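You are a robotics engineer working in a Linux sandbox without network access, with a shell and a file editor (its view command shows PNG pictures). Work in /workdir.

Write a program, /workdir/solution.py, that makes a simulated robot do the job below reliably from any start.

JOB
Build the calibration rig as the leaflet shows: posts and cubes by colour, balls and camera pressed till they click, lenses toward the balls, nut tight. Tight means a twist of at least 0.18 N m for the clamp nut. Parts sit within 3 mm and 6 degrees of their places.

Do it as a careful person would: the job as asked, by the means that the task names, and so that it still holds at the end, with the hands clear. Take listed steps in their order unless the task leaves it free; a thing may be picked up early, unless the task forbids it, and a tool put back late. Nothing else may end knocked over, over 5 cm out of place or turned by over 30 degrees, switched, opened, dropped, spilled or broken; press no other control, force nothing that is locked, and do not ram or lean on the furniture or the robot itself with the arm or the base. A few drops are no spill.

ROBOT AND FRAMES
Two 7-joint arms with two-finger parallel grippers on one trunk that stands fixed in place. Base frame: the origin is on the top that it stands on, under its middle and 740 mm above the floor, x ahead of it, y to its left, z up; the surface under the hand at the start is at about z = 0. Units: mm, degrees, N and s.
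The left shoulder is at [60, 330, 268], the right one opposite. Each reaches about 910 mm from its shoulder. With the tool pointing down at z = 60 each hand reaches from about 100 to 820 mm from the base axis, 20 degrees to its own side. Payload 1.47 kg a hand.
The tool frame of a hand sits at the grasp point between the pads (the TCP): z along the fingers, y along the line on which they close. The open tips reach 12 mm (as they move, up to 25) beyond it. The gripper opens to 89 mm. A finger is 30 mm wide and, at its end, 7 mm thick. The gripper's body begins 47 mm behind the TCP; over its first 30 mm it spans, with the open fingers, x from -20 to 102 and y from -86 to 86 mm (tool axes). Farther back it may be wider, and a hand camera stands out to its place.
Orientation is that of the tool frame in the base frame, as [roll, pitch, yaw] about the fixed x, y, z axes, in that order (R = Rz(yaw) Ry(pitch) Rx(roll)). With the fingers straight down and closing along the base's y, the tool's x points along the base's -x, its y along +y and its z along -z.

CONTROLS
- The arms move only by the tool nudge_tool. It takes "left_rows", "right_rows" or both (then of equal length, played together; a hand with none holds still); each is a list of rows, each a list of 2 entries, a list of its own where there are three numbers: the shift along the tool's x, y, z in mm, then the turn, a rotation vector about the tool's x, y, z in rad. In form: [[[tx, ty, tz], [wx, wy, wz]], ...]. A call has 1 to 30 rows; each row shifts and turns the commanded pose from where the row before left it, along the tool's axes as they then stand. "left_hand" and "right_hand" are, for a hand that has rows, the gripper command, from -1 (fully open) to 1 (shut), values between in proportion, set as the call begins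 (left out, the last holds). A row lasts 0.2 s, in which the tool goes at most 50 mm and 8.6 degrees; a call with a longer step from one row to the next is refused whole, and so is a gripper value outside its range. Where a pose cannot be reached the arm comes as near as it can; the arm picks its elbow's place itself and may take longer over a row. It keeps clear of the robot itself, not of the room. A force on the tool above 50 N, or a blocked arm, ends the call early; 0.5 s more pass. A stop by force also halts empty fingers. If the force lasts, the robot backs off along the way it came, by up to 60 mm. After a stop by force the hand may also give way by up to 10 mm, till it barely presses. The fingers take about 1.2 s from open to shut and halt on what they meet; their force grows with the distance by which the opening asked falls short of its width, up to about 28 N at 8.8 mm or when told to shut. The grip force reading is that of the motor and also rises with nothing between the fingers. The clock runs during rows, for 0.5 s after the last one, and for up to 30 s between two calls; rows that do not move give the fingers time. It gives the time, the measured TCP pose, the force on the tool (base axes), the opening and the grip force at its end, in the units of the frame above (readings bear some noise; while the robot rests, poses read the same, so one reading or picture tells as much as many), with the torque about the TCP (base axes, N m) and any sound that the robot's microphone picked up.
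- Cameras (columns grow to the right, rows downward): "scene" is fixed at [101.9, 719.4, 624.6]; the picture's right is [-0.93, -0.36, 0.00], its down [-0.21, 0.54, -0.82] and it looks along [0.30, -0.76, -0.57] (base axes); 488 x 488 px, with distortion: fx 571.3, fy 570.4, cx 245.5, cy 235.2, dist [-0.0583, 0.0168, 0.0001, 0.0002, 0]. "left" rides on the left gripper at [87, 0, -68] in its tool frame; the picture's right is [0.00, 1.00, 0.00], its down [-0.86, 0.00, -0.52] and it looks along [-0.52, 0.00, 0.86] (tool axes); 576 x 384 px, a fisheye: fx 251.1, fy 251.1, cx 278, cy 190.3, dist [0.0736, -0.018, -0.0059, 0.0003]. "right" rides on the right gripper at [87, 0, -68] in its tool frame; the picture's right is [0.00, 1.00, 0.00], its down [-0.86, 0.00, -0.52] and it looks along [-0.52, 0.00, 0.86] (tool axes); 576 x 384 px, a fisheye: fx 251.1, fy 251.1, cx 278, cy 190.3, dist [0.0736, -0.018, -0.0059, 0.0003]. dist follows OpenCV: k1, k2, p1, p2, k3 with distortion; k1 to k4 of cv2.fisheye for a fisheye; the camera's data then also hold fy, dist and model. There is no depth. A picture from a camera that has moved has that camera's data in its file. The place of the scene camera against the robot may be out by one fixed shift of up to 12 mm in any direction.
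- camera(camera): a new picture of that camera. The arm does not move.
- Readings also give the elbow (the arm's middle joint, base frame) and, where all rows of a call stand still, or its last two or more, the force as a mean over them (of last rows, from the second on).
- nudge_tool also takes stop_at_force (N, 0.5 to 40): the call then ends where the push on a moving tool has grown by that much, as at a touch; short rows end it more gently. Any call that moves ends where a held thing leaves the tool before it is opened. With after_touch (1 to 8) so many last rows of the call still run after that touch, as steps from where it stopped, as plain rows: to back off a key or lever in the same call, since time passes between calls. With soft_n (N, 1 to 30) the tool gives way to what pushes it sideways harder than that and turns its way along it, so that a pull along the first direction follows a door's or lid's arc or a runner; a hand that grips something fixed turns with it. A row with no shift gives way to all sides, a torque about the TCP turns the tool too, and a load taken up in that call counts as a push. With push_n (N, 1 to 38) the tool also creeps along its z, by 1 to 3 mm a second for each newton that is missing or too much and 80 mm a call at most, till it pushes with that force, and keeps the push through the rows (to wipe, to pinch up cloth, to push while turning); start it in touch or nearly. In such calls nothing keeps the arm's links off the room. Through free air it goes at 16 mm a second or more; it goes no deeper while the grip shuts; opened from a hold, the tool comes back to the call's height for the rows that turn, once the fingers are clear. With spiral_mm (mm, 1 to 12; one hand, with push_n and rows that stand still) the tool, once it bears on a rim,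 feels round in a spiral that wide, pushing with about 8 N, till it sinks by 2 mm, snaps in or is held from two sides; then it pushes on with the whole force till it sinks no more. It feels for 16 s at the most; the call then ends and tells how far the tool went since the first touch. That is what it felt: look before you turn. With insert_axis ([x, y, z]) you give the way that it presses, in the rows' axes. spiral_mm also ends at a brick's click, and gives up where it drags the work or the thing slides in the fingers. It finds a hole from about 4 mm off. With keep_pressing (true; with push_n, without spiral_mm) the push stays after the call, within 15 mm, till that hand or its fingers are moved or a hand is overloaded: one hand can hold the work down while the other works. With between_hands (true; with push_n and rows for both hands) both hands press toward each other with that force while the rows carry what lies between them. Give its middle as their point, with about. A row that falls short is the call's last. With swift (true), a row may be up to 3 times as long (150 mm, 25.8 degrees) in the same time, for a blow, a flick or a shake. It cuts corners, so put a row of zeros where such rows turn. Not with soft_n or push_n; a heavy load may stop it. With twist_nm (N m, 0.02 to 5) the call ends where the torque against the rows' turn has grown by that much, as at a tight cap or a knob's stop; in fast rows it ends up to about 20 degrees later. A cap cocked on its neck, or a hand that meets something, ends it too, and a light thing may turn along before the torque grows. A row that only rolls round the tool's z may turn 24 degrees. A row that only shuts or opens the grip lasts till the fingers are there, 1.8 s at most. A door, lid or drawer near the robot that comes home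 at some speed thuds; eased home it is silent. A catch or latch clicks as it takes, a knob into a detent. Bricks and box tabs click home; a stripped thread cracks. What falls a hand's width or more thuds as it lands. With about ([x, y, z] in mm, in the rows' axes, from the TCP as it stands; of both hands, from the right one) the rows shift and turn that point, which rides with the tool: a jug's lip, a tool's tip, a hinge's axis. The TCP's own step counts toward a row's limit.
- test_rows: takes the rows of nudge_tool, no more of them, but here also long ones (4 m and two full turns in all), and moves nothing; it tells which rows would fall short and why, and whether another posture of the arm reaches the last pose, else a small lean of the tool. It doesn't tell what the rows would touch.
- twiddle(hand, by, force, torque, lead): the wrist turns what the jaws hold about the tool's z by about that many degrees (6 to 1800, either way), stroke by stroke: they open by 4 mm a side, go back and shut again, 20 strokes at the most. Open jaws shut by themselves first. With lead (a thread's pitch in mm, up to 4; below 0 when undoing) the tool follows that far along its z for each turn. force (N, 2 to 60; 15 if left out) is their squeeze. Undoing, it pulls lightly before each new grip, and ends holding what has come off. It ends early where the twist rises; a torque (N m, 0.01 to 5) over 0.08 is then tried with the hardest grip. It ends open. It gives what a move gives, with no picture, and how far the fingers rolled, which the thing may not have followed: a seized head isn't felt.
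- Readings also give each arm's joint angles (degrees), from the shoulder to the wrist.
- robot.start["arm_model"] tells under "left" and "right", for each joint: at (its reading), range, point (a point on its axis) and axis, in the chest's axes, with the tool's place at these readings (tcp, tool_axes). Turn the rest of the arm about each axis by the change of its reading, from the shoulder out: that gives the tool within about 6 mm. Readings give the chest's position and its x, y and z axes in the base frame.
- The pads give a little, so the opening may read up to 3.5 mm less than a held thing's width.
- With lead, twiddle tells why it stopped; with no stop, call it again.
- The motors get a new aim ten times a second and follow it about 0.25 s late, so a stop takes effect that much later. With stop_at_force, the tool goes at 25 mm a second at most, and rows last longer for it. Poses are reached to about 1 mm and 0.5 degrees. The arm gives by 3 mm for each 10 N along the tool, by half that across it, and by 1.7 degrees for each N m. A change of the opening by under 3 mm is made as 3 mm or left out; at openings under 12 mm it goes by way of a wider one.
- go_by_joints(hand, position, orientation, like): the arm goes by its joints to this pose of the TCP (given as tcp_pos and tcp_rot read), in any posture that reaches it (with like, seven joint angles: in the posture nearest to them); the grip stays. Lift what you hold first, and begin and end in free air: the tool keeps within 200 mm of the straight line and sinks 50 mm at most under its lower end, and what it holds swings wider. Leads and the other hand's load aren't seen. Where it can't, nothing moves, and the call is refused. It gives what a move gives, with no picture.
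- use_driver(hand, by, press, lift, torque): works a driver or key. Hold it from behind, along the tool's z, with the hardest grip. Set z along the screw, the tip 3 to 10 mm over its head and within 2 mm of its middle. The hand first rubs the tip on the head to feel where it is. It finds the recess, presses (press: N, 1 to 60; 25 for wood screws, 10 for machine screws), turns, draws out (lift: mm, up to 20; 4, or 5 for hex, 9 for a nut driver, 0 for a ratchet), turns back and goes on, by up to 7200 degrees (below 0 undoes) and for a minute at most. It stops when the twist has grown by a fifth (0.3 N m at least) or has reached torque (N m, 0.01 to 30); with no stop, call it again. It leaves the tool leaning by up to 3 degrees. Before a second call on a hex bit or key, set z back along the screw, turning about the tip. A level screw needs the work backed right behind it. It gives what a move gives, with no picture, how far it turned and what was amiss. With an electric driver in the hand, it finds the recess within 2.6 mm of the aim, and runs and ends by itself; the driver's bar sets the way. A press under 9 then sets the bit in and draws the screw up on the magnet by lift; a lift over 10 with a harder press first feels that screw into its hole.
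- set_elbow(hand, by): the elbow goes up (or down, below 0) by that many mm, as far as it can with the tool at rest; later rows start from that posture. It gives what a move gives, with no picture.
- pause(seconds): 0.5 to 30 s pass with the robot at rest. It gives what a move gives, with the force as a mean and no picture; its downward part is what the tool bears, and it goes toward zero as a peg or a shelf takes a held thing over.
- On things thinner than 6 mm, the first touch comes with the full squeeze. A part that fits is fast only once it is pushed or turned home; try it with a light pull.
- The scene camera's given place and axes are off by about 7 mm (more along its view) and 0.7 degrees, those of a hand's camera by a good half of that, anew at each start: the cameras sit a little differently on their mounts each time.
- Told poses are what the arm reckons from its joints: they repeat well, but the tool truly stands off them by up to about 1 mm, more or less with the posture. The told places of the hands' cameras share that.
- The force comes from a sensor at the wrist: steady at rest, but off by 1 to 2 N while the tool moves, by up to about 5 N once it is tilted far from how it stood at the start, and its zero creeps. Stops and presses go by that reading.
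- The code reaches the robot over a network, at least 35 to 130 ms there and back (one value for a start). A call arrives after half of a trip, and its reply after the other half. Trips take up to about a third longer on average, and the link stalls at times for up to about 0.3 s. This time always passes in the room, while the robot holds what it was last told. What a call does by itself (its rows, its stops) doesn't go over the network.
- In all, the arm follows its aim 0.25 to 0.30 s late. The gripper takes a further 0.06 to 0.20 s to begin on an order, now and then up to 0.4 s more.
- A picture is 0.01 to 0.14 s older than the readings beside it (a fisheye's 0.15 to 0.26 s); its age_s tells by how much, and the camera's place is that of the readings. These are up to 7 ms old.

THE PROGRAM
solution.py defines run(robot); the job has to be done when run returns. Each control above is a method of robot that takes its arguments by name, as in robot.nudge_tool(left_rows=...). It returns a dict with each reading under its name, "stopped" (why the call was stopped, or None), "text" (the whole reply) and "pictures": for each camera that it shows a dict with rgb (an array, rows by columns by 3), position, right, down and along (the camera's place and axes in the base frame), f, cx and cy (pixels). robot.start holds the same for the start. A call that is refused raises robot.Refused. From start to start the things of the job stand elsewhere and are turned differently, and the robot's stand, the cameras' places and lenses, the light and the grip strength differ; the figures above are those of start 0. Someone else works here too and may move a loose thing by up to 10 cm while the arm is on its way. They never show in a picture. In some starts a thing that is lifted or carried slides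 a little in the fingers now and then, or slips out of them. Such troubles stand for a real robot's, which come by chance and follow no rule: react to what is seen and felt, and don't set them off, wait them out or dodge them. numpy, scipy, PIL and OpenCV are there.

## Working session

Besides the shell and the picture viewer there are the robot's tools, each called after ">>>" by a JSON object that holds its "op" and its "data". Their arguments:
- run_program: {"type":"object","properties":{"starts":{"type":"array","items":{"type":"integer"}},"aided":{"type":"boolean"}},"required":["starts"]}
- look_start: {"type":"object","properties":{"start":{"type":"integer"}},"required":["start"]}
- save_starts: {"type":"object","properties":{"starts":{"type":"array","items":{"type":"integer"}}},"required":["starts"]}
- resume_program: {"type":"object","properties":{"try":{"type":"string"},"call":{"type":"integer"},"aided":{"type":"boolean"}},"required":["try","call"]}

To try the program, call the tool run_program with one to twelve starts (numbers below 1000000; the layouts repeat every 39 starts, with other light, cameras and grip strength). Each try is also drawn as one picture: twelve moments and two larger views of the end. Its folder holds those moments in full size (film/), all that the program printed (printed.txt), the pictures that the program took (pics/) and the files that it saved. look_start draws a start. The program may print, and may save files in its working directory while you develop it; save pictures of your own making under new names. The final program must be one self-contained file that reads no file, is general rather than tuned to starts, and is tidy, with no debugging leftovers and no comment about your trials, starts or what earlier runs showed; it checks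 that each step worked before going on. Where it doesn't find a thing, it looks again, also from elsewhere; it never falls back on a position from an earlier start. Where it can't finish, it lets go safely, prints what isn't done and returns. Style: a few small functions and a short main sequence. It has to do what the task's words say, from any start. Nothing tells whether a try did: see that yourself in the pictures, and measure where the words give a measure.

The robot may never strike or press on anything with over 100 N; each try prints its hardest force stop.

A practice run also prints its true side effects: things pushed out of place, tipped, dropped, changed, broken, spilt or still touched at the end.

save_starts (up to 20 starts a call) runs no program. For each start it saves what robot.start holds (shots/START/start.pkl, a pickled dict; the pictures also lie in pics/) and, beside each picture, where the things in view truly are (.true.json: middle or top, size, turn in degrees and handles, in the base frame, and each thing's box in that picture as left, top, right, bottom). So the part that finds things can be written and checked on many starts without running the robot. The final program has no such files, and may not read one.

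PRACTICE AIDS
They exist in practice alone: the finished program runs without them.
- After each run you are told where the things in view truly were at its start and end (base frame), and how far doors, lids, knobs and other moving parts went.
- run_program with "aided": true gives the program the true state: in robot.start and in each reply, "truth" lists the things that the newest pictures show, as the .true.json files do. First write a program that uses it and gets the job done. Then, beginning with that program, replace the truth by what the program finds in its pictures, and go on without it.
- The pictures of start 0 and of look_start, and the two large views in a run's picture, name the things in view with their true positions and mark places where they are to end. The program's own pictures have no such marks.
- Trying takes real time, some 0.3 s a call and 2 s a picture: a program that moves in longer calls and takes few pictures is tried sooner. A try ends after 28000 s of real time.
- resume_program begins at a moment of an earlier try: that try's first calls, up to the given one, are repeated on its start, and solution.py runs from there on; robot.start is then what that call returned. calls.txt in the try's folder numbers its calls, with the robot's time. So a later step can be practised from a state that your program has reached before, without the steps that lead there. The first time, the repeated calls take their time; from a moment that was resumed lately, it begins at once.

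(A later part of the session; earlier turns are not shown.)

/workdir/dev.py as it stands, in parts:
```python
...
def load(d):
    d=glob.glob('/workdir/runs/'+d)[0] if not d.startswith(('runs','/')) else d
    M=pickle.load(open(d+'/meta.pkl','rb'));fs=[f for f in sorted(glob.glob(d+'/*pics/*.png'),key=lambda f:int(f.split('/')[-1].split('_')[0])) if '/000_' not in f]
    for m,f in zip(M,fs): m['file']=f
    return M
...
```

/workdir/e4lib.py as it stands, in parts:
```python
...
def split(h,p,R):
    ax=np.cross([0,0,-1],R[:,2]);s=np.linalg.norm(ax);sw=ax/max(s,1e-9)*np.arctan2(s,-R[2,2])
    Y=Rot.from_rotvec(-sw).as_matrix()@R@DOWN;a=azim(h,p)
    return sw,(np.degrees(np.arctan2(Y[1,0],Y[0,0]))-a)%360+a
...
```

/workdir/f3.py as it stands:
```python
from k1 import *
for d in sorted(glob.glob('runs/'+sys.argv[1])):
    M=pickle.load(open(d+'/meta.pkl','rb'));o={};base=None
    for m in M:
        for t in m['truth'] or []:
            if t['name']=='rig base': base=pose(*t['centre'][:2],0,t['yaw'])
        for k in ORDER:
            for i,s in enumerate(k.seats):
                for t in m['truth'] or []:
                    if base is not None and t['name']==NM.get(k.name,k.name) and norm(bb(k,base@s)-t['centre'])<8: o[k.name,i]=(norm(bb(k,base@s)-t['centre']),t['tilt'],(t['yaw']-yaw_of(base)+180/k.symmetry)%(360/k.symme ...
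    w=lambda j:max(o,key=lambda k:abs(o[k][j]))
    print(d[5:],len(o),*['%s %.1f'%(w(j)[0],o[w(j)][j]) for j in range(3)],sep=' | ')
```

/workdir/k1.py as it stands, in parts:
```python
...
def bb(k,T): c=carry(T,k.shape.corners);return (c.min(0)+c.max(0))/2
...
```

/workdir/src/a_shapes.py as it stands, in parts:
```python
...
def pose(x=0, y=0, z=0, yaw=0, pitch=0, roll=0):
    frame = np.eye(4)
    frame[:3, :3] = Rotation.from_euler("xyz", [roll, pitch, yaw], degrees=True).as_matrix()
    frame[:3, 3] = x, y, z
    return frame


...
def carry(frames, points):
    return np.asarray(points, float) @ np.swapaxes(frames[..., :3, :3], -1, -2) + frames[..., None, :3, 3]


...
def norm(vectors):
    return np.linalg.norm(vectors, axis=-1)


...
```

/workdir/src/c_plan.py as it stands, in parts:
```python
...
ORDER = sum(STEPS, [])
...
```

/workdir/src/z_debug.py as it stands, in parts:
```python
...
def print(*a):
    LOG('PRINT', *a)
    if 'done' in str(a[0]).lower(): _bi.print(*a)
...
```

View /tmp/last_036.png

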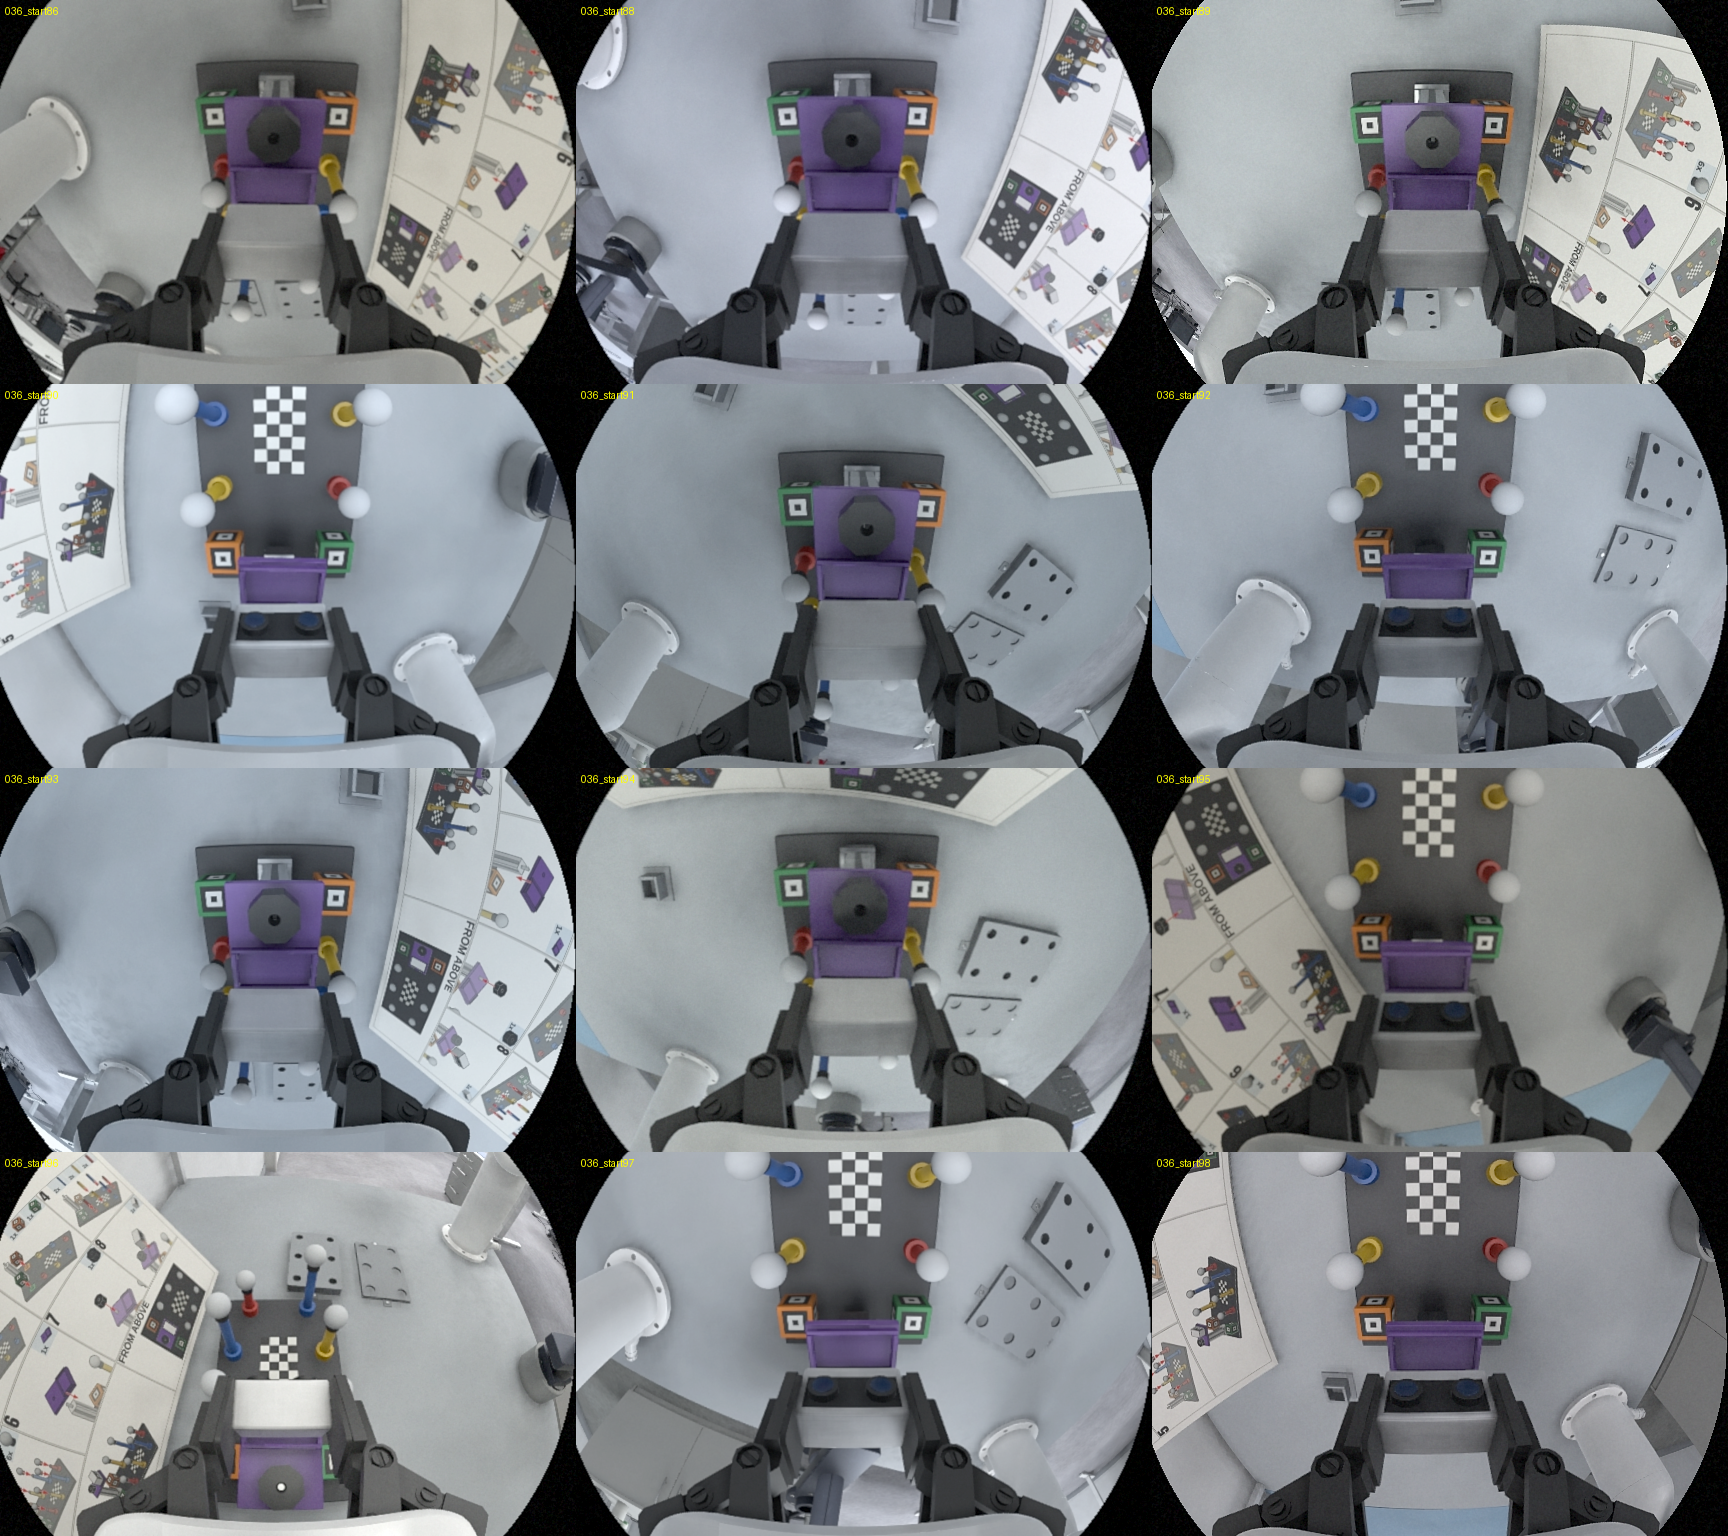

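View /tmp/end_036.png

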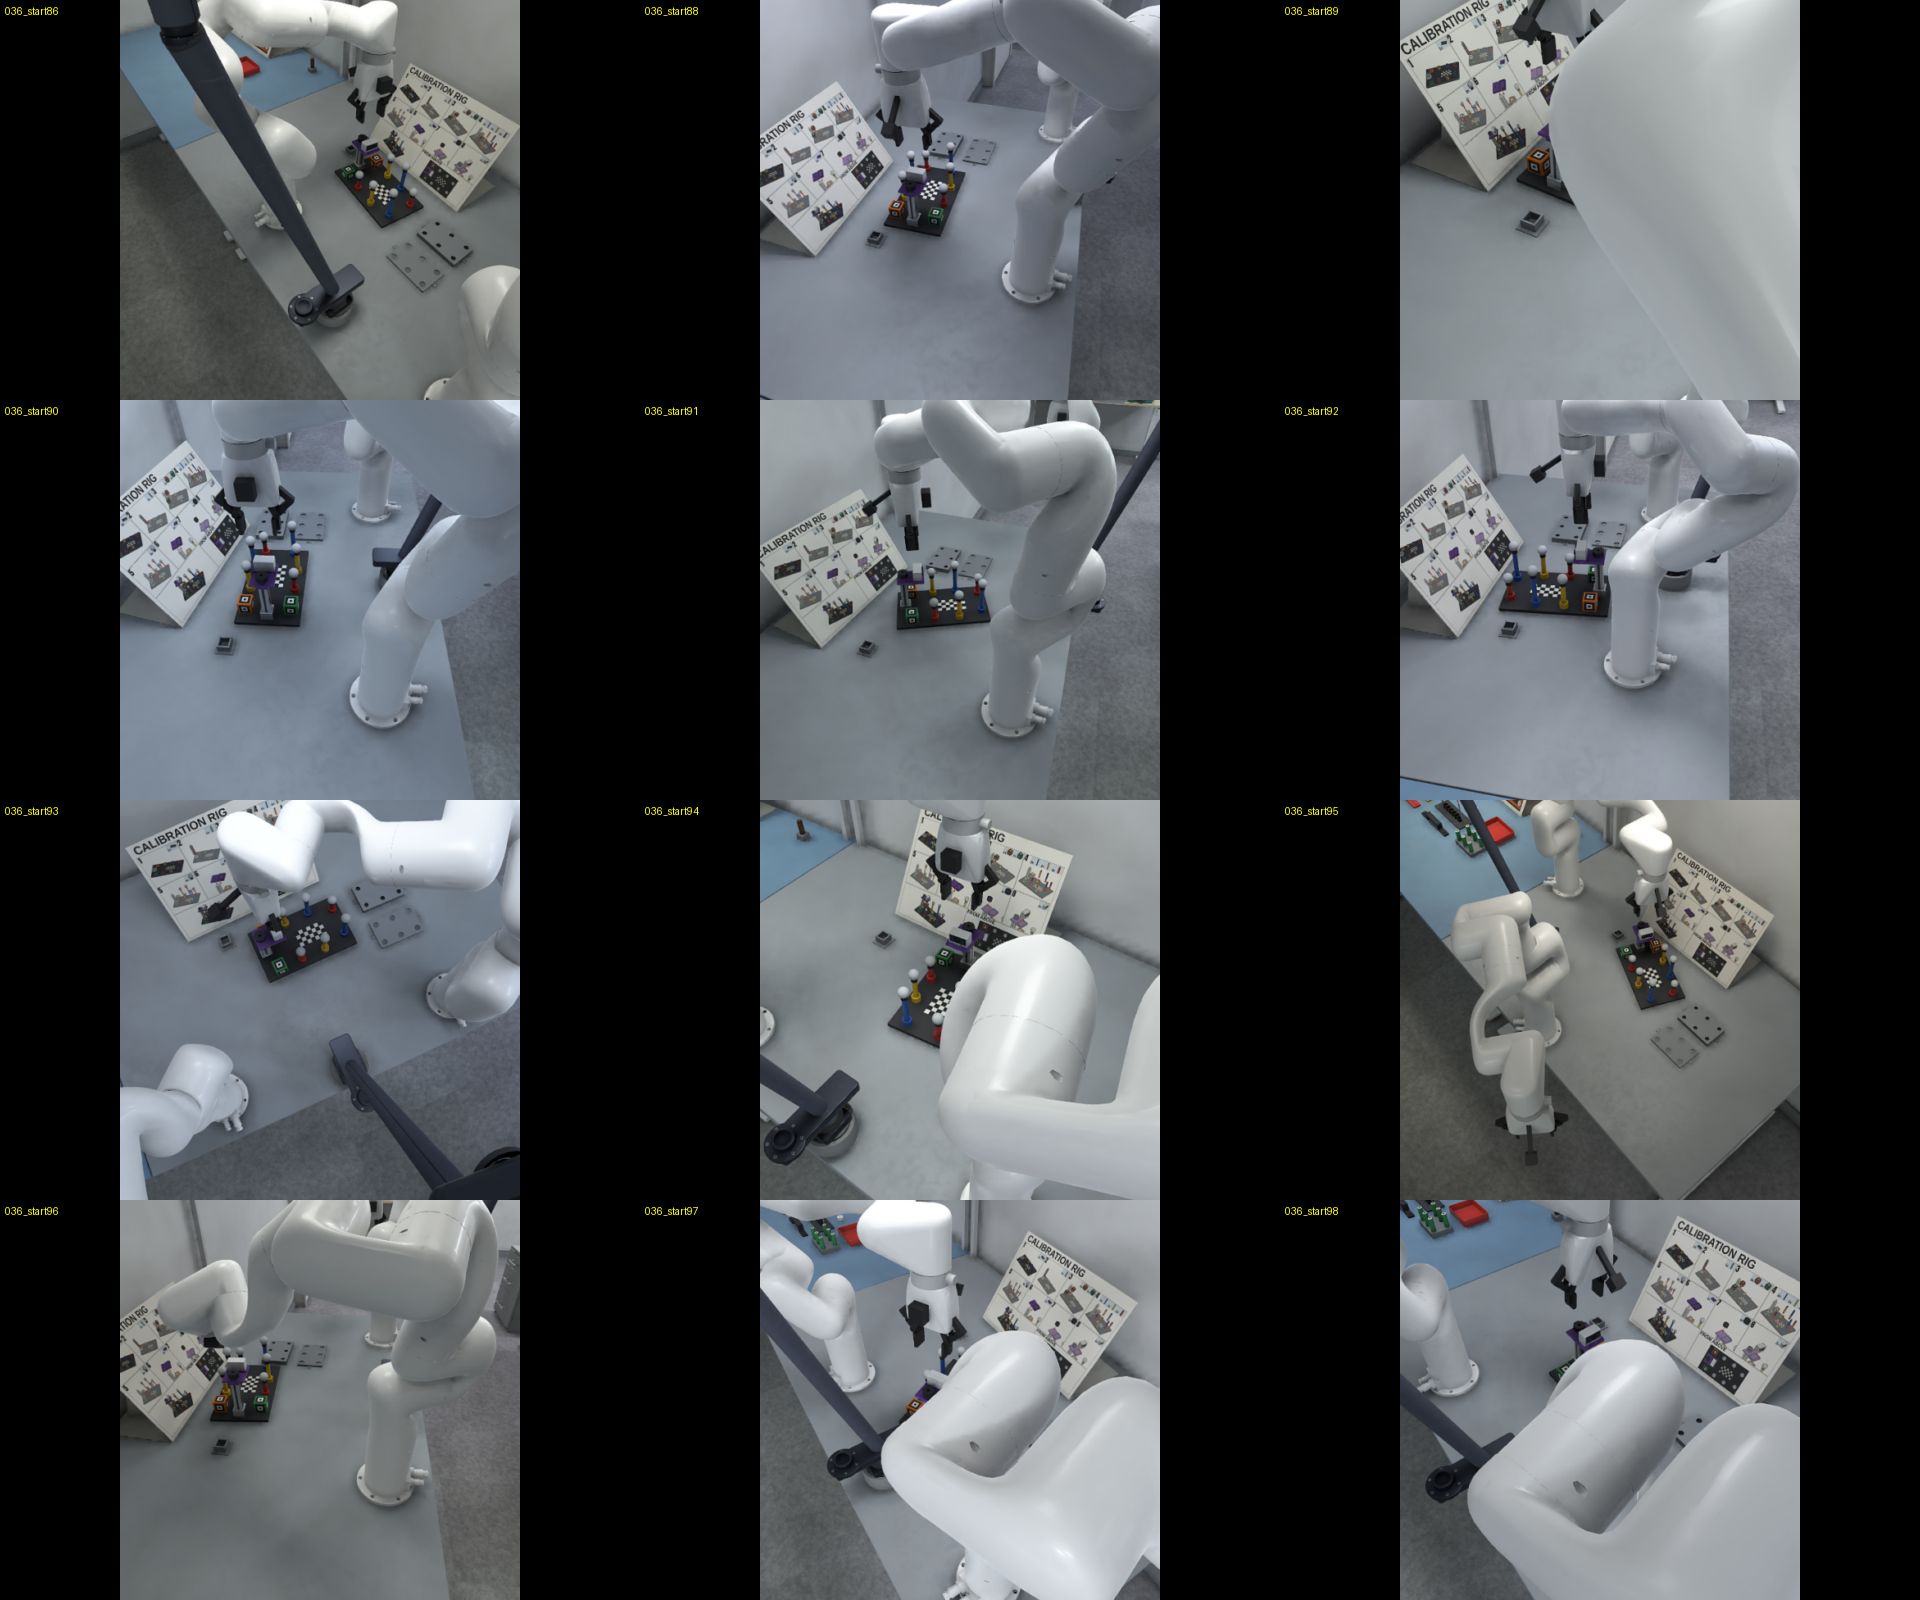

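```bash
cd /workdir && cat > zoom.py <<'EOF'
import sys,glob,os,json,numpy as np
from PIL import Image,ImageDraw
run=sys.argv[1]; B=eval(sys.argv[2])
ds=sorted(glob.glob(f'runs/{run}_start*'),key=lambda d:int(d.split('start')[1]))
S=Image.new('RGB',(4*450,3*450))
for i,d in enumerate(ds):
    im=Image.open(sorted(glob.glob(d+'/film/*'))[-1]).convert('RGB')
    u,v=B[i]
    u-=i%3*640; v-=i//3*400
    im=im.crop((u-62,v-62,u+62,v+62)).resize((450,450),Image.LANCZOS);im=Image.fromarray((255*(np.asarray(im)/255)**0.65).astype('uint8'));ImageDraw.Draw(im).text((5,5),d[5:],fill='yellow');S.paste(im,(i%4*450,i//4*450))
S.save(f'/tmp/zoom_{run}.png')
EOF
python zoom.py 036 "[(378,180),(925,190),(1550,160),(268,575),(942,595),(1560,580),(300,935),(945,975),(1650,965),(245,1380),(935,1380),(1590,1345)]"; sed -n 1,200p src/a_shapes.py | grep -n -iE "seat|Kind\(|CAMERA|NUT" | cut -c1-190
```

```text
1:"""Builds the calibration rig: mast, cubes, posts, balls, bracket, nut, camera.
3:Parts are found by matching their shapes to the pictures of the hand cameras. Grips are chosen
```

View /tmp/zoom_036.png

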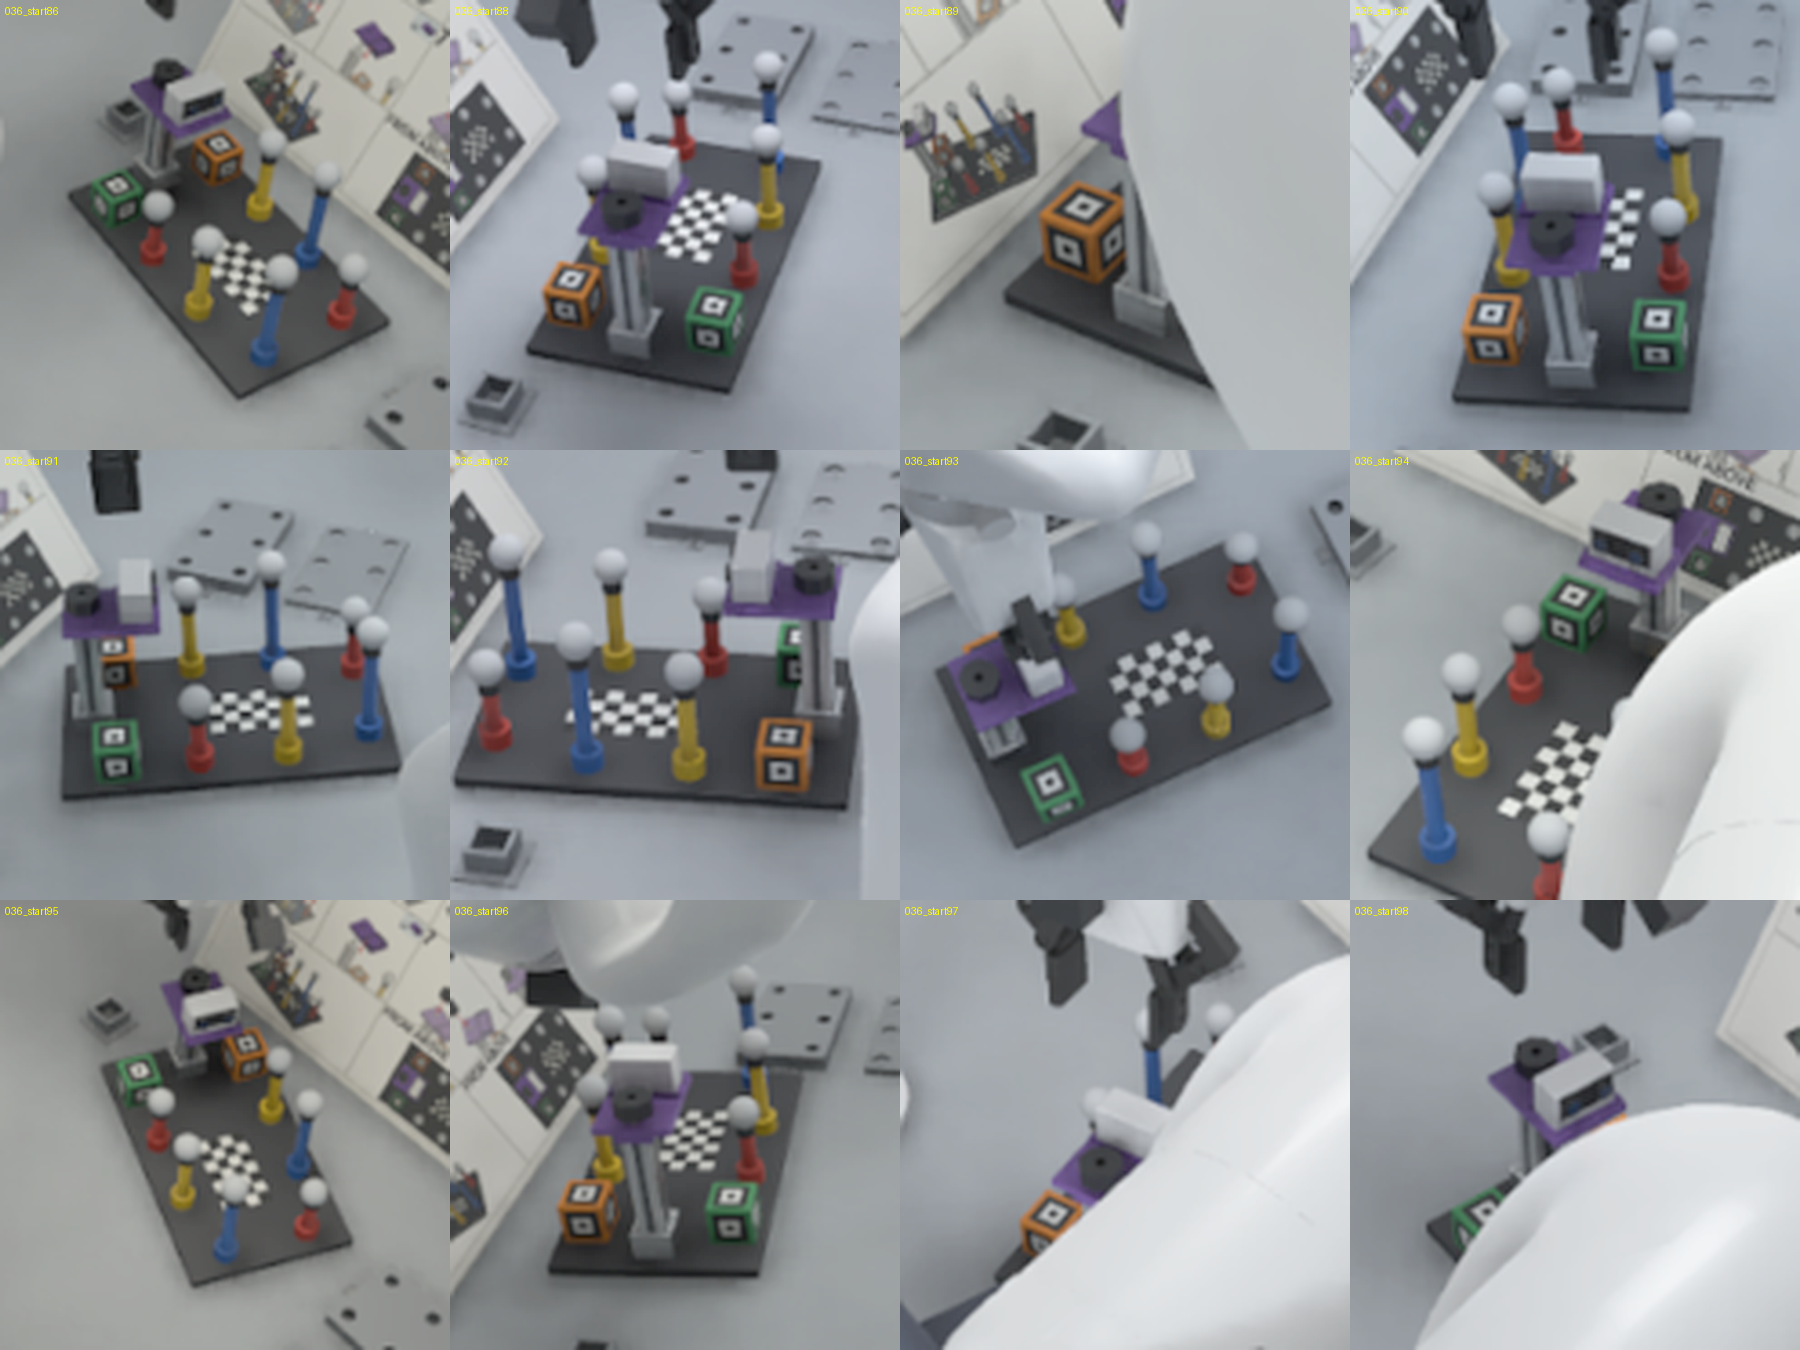

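```bash
cd /workdir && cat > chk036.py <<'EOF'
from k1 import *
T={86:"358 227 -97|r 304 259 38|y 419 245 48|b 410 175 58|r 384 110 38|b 304 121 58|y 295 190 48|g 314 323 29 173|o 424 309 29 173|m 371 333 75 -97|k 368 311 123 -98|B 304 259 73|B 304 121 113|B 295 190 93|B 384 110 73|B 410 175 113",
88:"387 132 -88|r 431 21 38|y 444 159 48|b 351 17 58|r 328 155 38|b 446 89 58|y 330 85 48|g 328 220 29 3|o 439 224 29 -178|m 383 238 75 -88|k 383 216 123 -88|B 444 159 93|B 328 155 73|B 330 85 93|B 431 21 73|B 351 17 113",
89:"462 -92 -93|r 495 -207 38|y 401 -133 48|b 517 -140 58|r 405 -63 38|b 415 -202 58|y 521 -70 48|g 411 1 29 -93|o 522 -5 29 -93|m 467 15 75 -3|k 466 -8 123 -93|B 495 -207 73|B 517 -140 113|B 521 -70 93|B 405 -63 73|B 415 -202 113",
90:"325 21 -90|r 267 45 38|y 267 -24 48|b 285 -92 58|r 366 -92 38|b 383 -24 58|y 382 46 48|g 268 110 29 0|o 380 111 29 -1|m 324 127 75 -180|k 324 105 123 -90|B 382 46 93|B 267 45 73|B 383 -24 113|B 366 -92 73|B 285 -92 113",
91:"332 50 -154|r 329 113 38|y 380 8 48|b 317 -22 58|r 248 -36 38|b 213 37 58|y 266 82 48|g 388 139 29 26|o 437 38 29 -154|m 428 96 75 -64|k 407 87 123 -154|B 213 37 113|B 248 -36 73|B 329 113 73|B 266 82 93|B 317 -22 113",
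92:"283 115 5|r 392 165 38|y 333 61 48|b 399 85 58|r 264 55 38|b 323 177 58|y 253 170 48|g 198 51 29 5|o 189 162 29 -85|m 177 106 75 -175|k 199 108 123 5|B 392 165 73|B 399 85 113|B 323 177 113|B 253 170 93|B 333 61 93",
93:"378 -30 -89|r 421 -142 38|y 321 -76 48|b 437 -74 58|r 320 -6 38|b 341 -144 58|y 436 -4 48|g 321 59 29 1|o 432 61 29 -179|m 376 76 75 1|k 376 54 123 -89|B 320 -6 73|B 421 -142 73|B 321 -76 93|B 436 -4 93|B 437 -74 113",
94:"396 16 -172|r 413 76 38|y 344 68 48|r 289 -39 38|b 278 41 58|y 428 -38 48|g 478 84 29 -172|o 492 -28 29 -81|m 501 30 75 -172|k 479 27 123 -173|B 289 -39 73|B 428 -38 93|B 413 76 73|B 344 68 93|B 278 41 113|B 359 -48 113",
95:"397 -66 -68|r 334 -65 38|y 441 -21 48|b 468 -86 58|r 477 -155 38|b 403 -186 58|y 360 -130 48|g 311 -5 29 -158|o 413 39 29 -158|m 356 32 75 -68|k 365 12 123 -68|B 334 -65 73|B 477 -155 73|B 441 -21 93|B 468 -86 113|B 403 -186 113",
96:"461 38 -85|r 511 -71 38|y 516 68 48|b 432 -79 58|r 400 57 38|b 523 -2 58|y 408 -13 48|g 396 122 29 95|o 508 132 29 96|m 451 144 75 -175|k 453 121 123 -85|B 511 -71 73|B 408 -13 93|B 523 -2 113|B 516 68 93|B 432 -79 113",
97:"247 95 27|r 330 182 38|y 313 64 48|b 366 110 58|r 250 32 38|b 261 167 58|y 199 136 48|g 192 5 29 -153|o 141 105 29 117|k 172 58 123 26|B 250 32 73|B 366 110 113|B 261 167 113|B 330 182 73|B 199 136 93|B 313 64 93",
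98:"339 63 -89|r 280 86 38|y 396 89 48|b 301 -52 58|r 381 -49 38|b 398 19 58|y 281 16 48|g 280 151 29 -89|o 392 154 29 91|m 336 169 75 -89|k 337 146 123 -89|B 396 89 93|B 281 16 93|B 280 86 73|B 398 19 113|B 301 -52 113"}
K={k.name:k for k in ORDER};print(list(K))
N=dict(r='red post',y='yellow post',b='blue post',g='green cube',o='orange cube',m='mast',k='bracket',B='ball')
for s,t in T.items():
    p=t.split('|');x,y,a=map(float,p[0].split());base=pose(x,y,0,a);e=[];an=[]
    for q in p[1:]:
        q=q.split();k=K[N[q[0]]];v=list(map(float,q[1:]))
        e.append((min(norm(bb(k,base@z)-v[:3]) for z in k.seats),k.name))
        if len(v)>3: an.append(abs((v[3]-a+45)%90-45))
    print(s,len(e),'worst %.1f mm %s'%max(e),'worst turn',max(an))
EOF
python chk036.py; for d in runs/036_*; do echo $d $(grep twiddle $d/calls.txt | awk '{printf "%s@%s ",$1,$2}'); done
python - <<'EOF'
import glob,os,json,numpy as np
from PIL import Image,ImageDraw
def best(d,p,after):
    out=[]
    for f in glob.glob(d+'/pics/*.json'):
        n=int(os.path.basename(f).split('_')[0])
        if n<after: continue
        j=json.load(open(f)); v=np.array(p)-j['position']; c=v@j['along']/np.linalg.norm(v); dn=v@j['down']/np.linalg.norm(v)
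        if c>0.65 and -0.6<dn<0.0: out.append((n,f))
    return max(out)[1].replace('.json','.png')
S=Image.new('RGB',(1280,800))
S.paste(Image.open('/workdir/runs/036_start89/film.png').crop((640,600,1280,1000)),(0,0))
for i,(d,p) in enumerate([('runs/036_start89',[401,-133,93]),('runs/036_start98',[381,-49,73])]):
    f=best(d,p,900);print(f);im=Image.open(f).convert('RGB');ImageDraw.Draw(im).text((5,5),f,fill='yellow');S.paste(im,(i*640,400))
S.save('/tmp/more.png')
EOF
```

```text
['mast', 'orange cube', 'green cube', 'blue post', 'yellow post', 'red post', 'ball', 'bracket', 'nut', 'camera']
86 15 worst 2.4 mm bracket worst turn 1.0
88 15 worst 3.1 mm bracket worst turn 1.0
89 15 worst 2.9 mm bracket worst turn 0.0
90 15 worst 3.2 mm bracket worst turn 1.0
91 15 worst 3.4 mm bracket worst turn 0.0
92 15 worst 2.7 mm bracket worst turn 0.0
93 15 worst 3.0 mm bracket worst turn 0.0
94 15 worst 3.3 mm bracket worst turn 1.0
95 15 worst 2.7 mm bracket worst turn 0.0
96 15 worst 3.7 mm bracket worst turn 1.0
97 15 worst 3.5 mm bracket worst turn 1.0
98 15 worst 4.0 mm bracket worst turn 0.0
runs/036_start86 1062@1847.4 1063@1909.8 1064@1935.4
runs/036_start88 1090@1941.2 1091@2004.3 1092@2029.3
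runs/036_start89 1040@1836.6 1041@1898.7 1042@1924.5
runs/036_start90 1689@2986.1 1690@3047.6 1691@3106.9
runs/036_start91 935@1599.2 936@1661.3 937@1697.4
runs/036_start92 1045@1833.2 1046@1895.7 1047@1919.5
runs/036_start93 862@1444.8 863@1506.2 864@1532.3
runs/036_start94 1271@2217.3 1272@2279.2 1273@2314.9
runs/036_start95 1349@2488.0 1350@2549.3 1351@2585.4
runs/036_start96 784@1282.9 785@1344.9 786@1370.9
runs/036_start97 1629@2888.4 1630@2951.4 1631@2986.1
runs/036_start98 1011@1746.1 1012@1808.8 1013@1834.8
runs/036_start89/pics/1112_right.png
runs/036_start98/pics/1082_left.png
```

View /tmp/more.png

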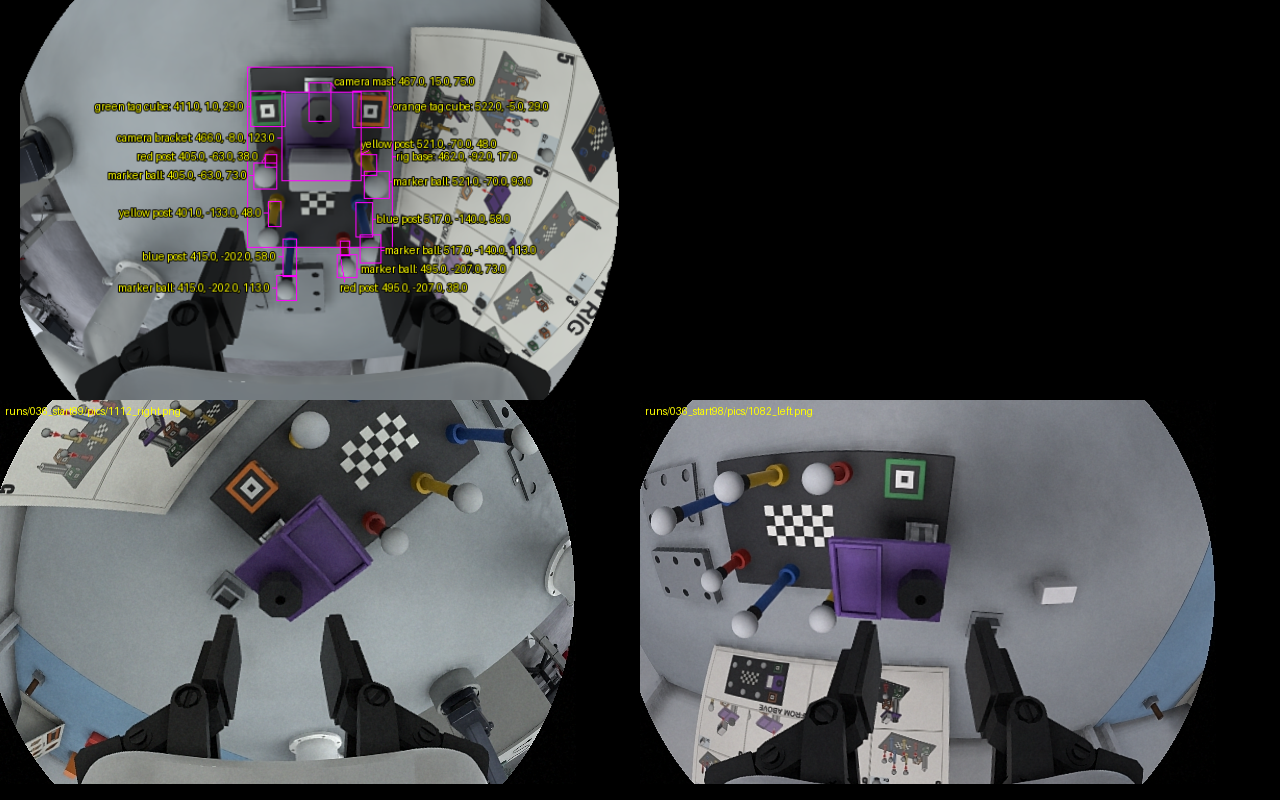

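```bash
cd /workdir && cat k1.py | head -40; grep -n -iE "bracket" src/a_shapes.py src/b_vision.py src/c_plan.py | cut -c1-200; cat >> chk036.py <<'EOF'
print()
for s,t in T.items():
    p=t.split('|');x,y,a=map(float,p[0].split());base=pose(x,y,0,a);inv=np.linalg.inv(base);o=[];rest=[]
    for q in p[1:]:
        q=q.split();k=K[N[q[0]]];v=list(map(float,q[1:]))
        if q[0] in 'mk': o.append((k.name,carry(inv,[v[:3]])[0].round(1).tolist(),'model',carry(inv,[bb(k,base@k.seats[0])])[0].round(1).tolist()))
        else: rest.append(min(norm(bb(k,base@z)-v[:3]) for z in k.seats))
    print(s,o,'others %.1f'%max(rest))
EOF
python chk036.py | tail -12; python f3.py '035*'
```

```text
from g1 import *
NM = {'mast': 'camera mast', 'orange cube': 'orange tag cube', 'green cube': 'green tag cube', 'ball': 'marker ball', 'bracket': 'camera bracket', 'nut': 'clamp nut', 'camera': 'stereo camera'}
def bb(k,T): c=carry(T,k.shape.corners);return (c.min(0)+c.max(0))/2
def things(ms,kind):
    o={}
    for m in ms:
        for t in m['truth'] or []:
            if t['name']==NM.get(kind,kind):
                o={k:v for k,v in o.items() if norm(np.subtract(k,t['centre']))>4};o[tuple(t['centre'])]=t
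    return list(o.values())
def cases(what,kind,runs='02*'):
    for d in sorted(glob.glob('runs/'+runs)):
        try: E=pickle.load(open(d+'/ev.pkl','rb'));M=load(d)
        except Exception: continue
        st=None
        for e in E:
            st=e.get('state',st)
            if e['what']!=what or kind not in e['kind'] or 'file' not in M[e['pic']]: continue
            k=K[e['kind']];e['st']=st
            if what=='measure':
                ms=M[e['pic']-e['n']+1:e['pic']+1];T=sorted(things(ms,e['kind']),key=lambda t:norm(t['centre']-e['centre']))
                t=T[0] if T and norm(T[0]['centre']-e['centre'])<45 else None
            else:
                ms=M[e['first']:e['pic']+1];b=mkbench(st)
                T=[t for t in things(ms,e['kind']) if all(norm(bb(k,f)-t['centre'])>9 for f in b.frames(k))];t=T[0] if T else None
            yield d[5:].replace('start','')+':%d'%e['pic'],k,e,ms,t
def err(k,f,t):
    if t is None: return 'no truth' + (' GHOST' if f is not None else '')
    s='%s t%d '%(np.int_(t['centre']).tolist(),t['tilt'])
    if f is None: return s+'NONE'
    d=norm(bb(k,f)-t['centre']);a=angle(f[:3,2],UP)
    return s+'d%.0f t%.0f'%(d,a)+(' BAD' if d>4 or abs(a-t['tilt'])>12 else '')
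if __name__=='__main__':
    for what in ('look_for','measure'):
        print(what,'; '.join(n[4:]+' '+k.name[0]+err(k,e['frame'],t).replace(', ',',') for n,k,e,ms,t in cases(what,sys.argv[1]) if what=='look_for' or e['upset'] and (t is None or t['tilt'] or 'BAD' in err(k,e['frame'],t))))
src/a_shapes.py:1:"""Builds the calibration rig: mast, cubes, posts, balls, bracket, nut, camera.
src/a_shapes.py:229:def bracket_shape():
src/c_plan.py:80:BRACKET = Kind("bracket", bracket_shape(), [pose(MAST_X, 0, 114)], 16, 1, [(8, 0, 11), (45, 0, 12)], jaws=((0, 0), (180, 0)),
src/c_plan.py:87:STEPS = [[MAST], CUBES, POSTS, [BALL], [BRACKET], [NUT], [CAMERA]]
86 [('mast', [-106.8, -0.0, 75.0], 'model', [-108.0, 0.0, 75.0]), ('bracket', [-84.6, -0.3, 123.0], 'model', [-87.0, 0.0, 123.0])] others 1.7
88 [('mast', [-106.1, -0.3, 75.0], 'model', [-108.0, 0.0, 75.0]), ('bracket', [-84.1, -1.1, 123.0], 'model', [-87.0, 0.0, 123.0])] others 1.2
89 [('mast', [-107.1, -0.6, 75.0], 'model', [-108.0, 0.0, 75.0]), ('bracket', [-84.1, -0.4, 123.0], 'model', [-87.0, 0.0, 123.0])] others 1.7
90 [('mast', [-106.0, -1.0, 75.0], 'model', [-108.0, 0.0, 75.0]), ('bracket', [-84.0, -1.0, 123.0], 'model', [-87.0, 0.0, 123.0])] others 1.4
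91 [('mast', [-106.4, 0.7, 75.0], 'model', [-108.0, -0.0, 75.0]), ('bracket', [-83.6, -0.4, 123.0], 'model', [-87.0, -0.0, 123.0])] others 1.2
92 [('mast', [-106.4, 0.3, 75.0], 'model', [-108.0, 0.0, 75.0]), ('bracket', [-84.3, 0.3, 123.0], 'model', [-87.0, 0.0, 123.0])] others 1.2
93 [('mast', [-106.0, -0.1, 75.0], 'model', [-108.0, 0.0, 75.0]), ('bracket', [-84.0, -0.5, 123.0], 'model', [-87.0, 0.0, 123.0])] others 1.5
94 [('mast', [-105.9, 0.7, 75.0], 'model', [-108.0, 0.0, 75.0]), ('bracket', [-83.7, 0.7, 123.0], 'model', [-87.0, 0.0, 123.0])] others 1.6
95 [('mast', [-106.2, -1.3, 75.0], 'model', [-108.0, 0.0, 75.0]), ('bracket', [-84.3, -0.5, 123.0], 'model', [-87.0, -0.0, 123.0])] others 2.3
96 [('mast', [-106.5, -0.7, 75.0], 'model', [-108.0, -0.0, 75.0]), ('bracket', [-83.4, -0.7, 123.0], 'model', [-87.0, -0.0, 123.0])] others 1.8
97 [('bracket', [-83.6, 1.1, 123.0], 'model', [-87.0, 0.0, 123.0])] others 1.4
98 [('mast', [-106.0, -1.1, 75.0], 'model', [-108.0, 0.0, 75.0]), ('bracket', [-83.0, -0.6, 123.0], 'model', [-87.0, 0.0, 123.0])] others 1.8
035_start75 | 16 | ball 1.7 | mast 0.0 | mast -1.0
035_start76 | 15 | ball 1.6 | mast 0.0 | mast -1.0
035_start77 | 15 | ball 1.7 | mast 0.0 | mast -1.0
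035_start78 | 15 | ball 1.8 | mast 0.0 | bracket -2.0
035_start79 | 15 | ball 1.3 | mast 0.0 | mast -1.0
035_start80 | 15 | ball 1.9 | mast 0.0 | green cube 1.0
035_start81 | 16 | ball 1.5 | mast 0.0 | bracket -1.0
035_start82 | 15 | ball 1.4 | mast 0.0 | mast 1.0
035_start83 | 15 | mast 1.4 | mast 0.0 | mast 0.0
035_start84 | 15 | green cube 1.4 | mast 0.0 | mast 1.0
035_start85 | 16 | ball 1.6 | mast 0.0 | mast 1.0
035_start87 | 15 | ball 1.3 | mast 0.0 | mast -1.0
```

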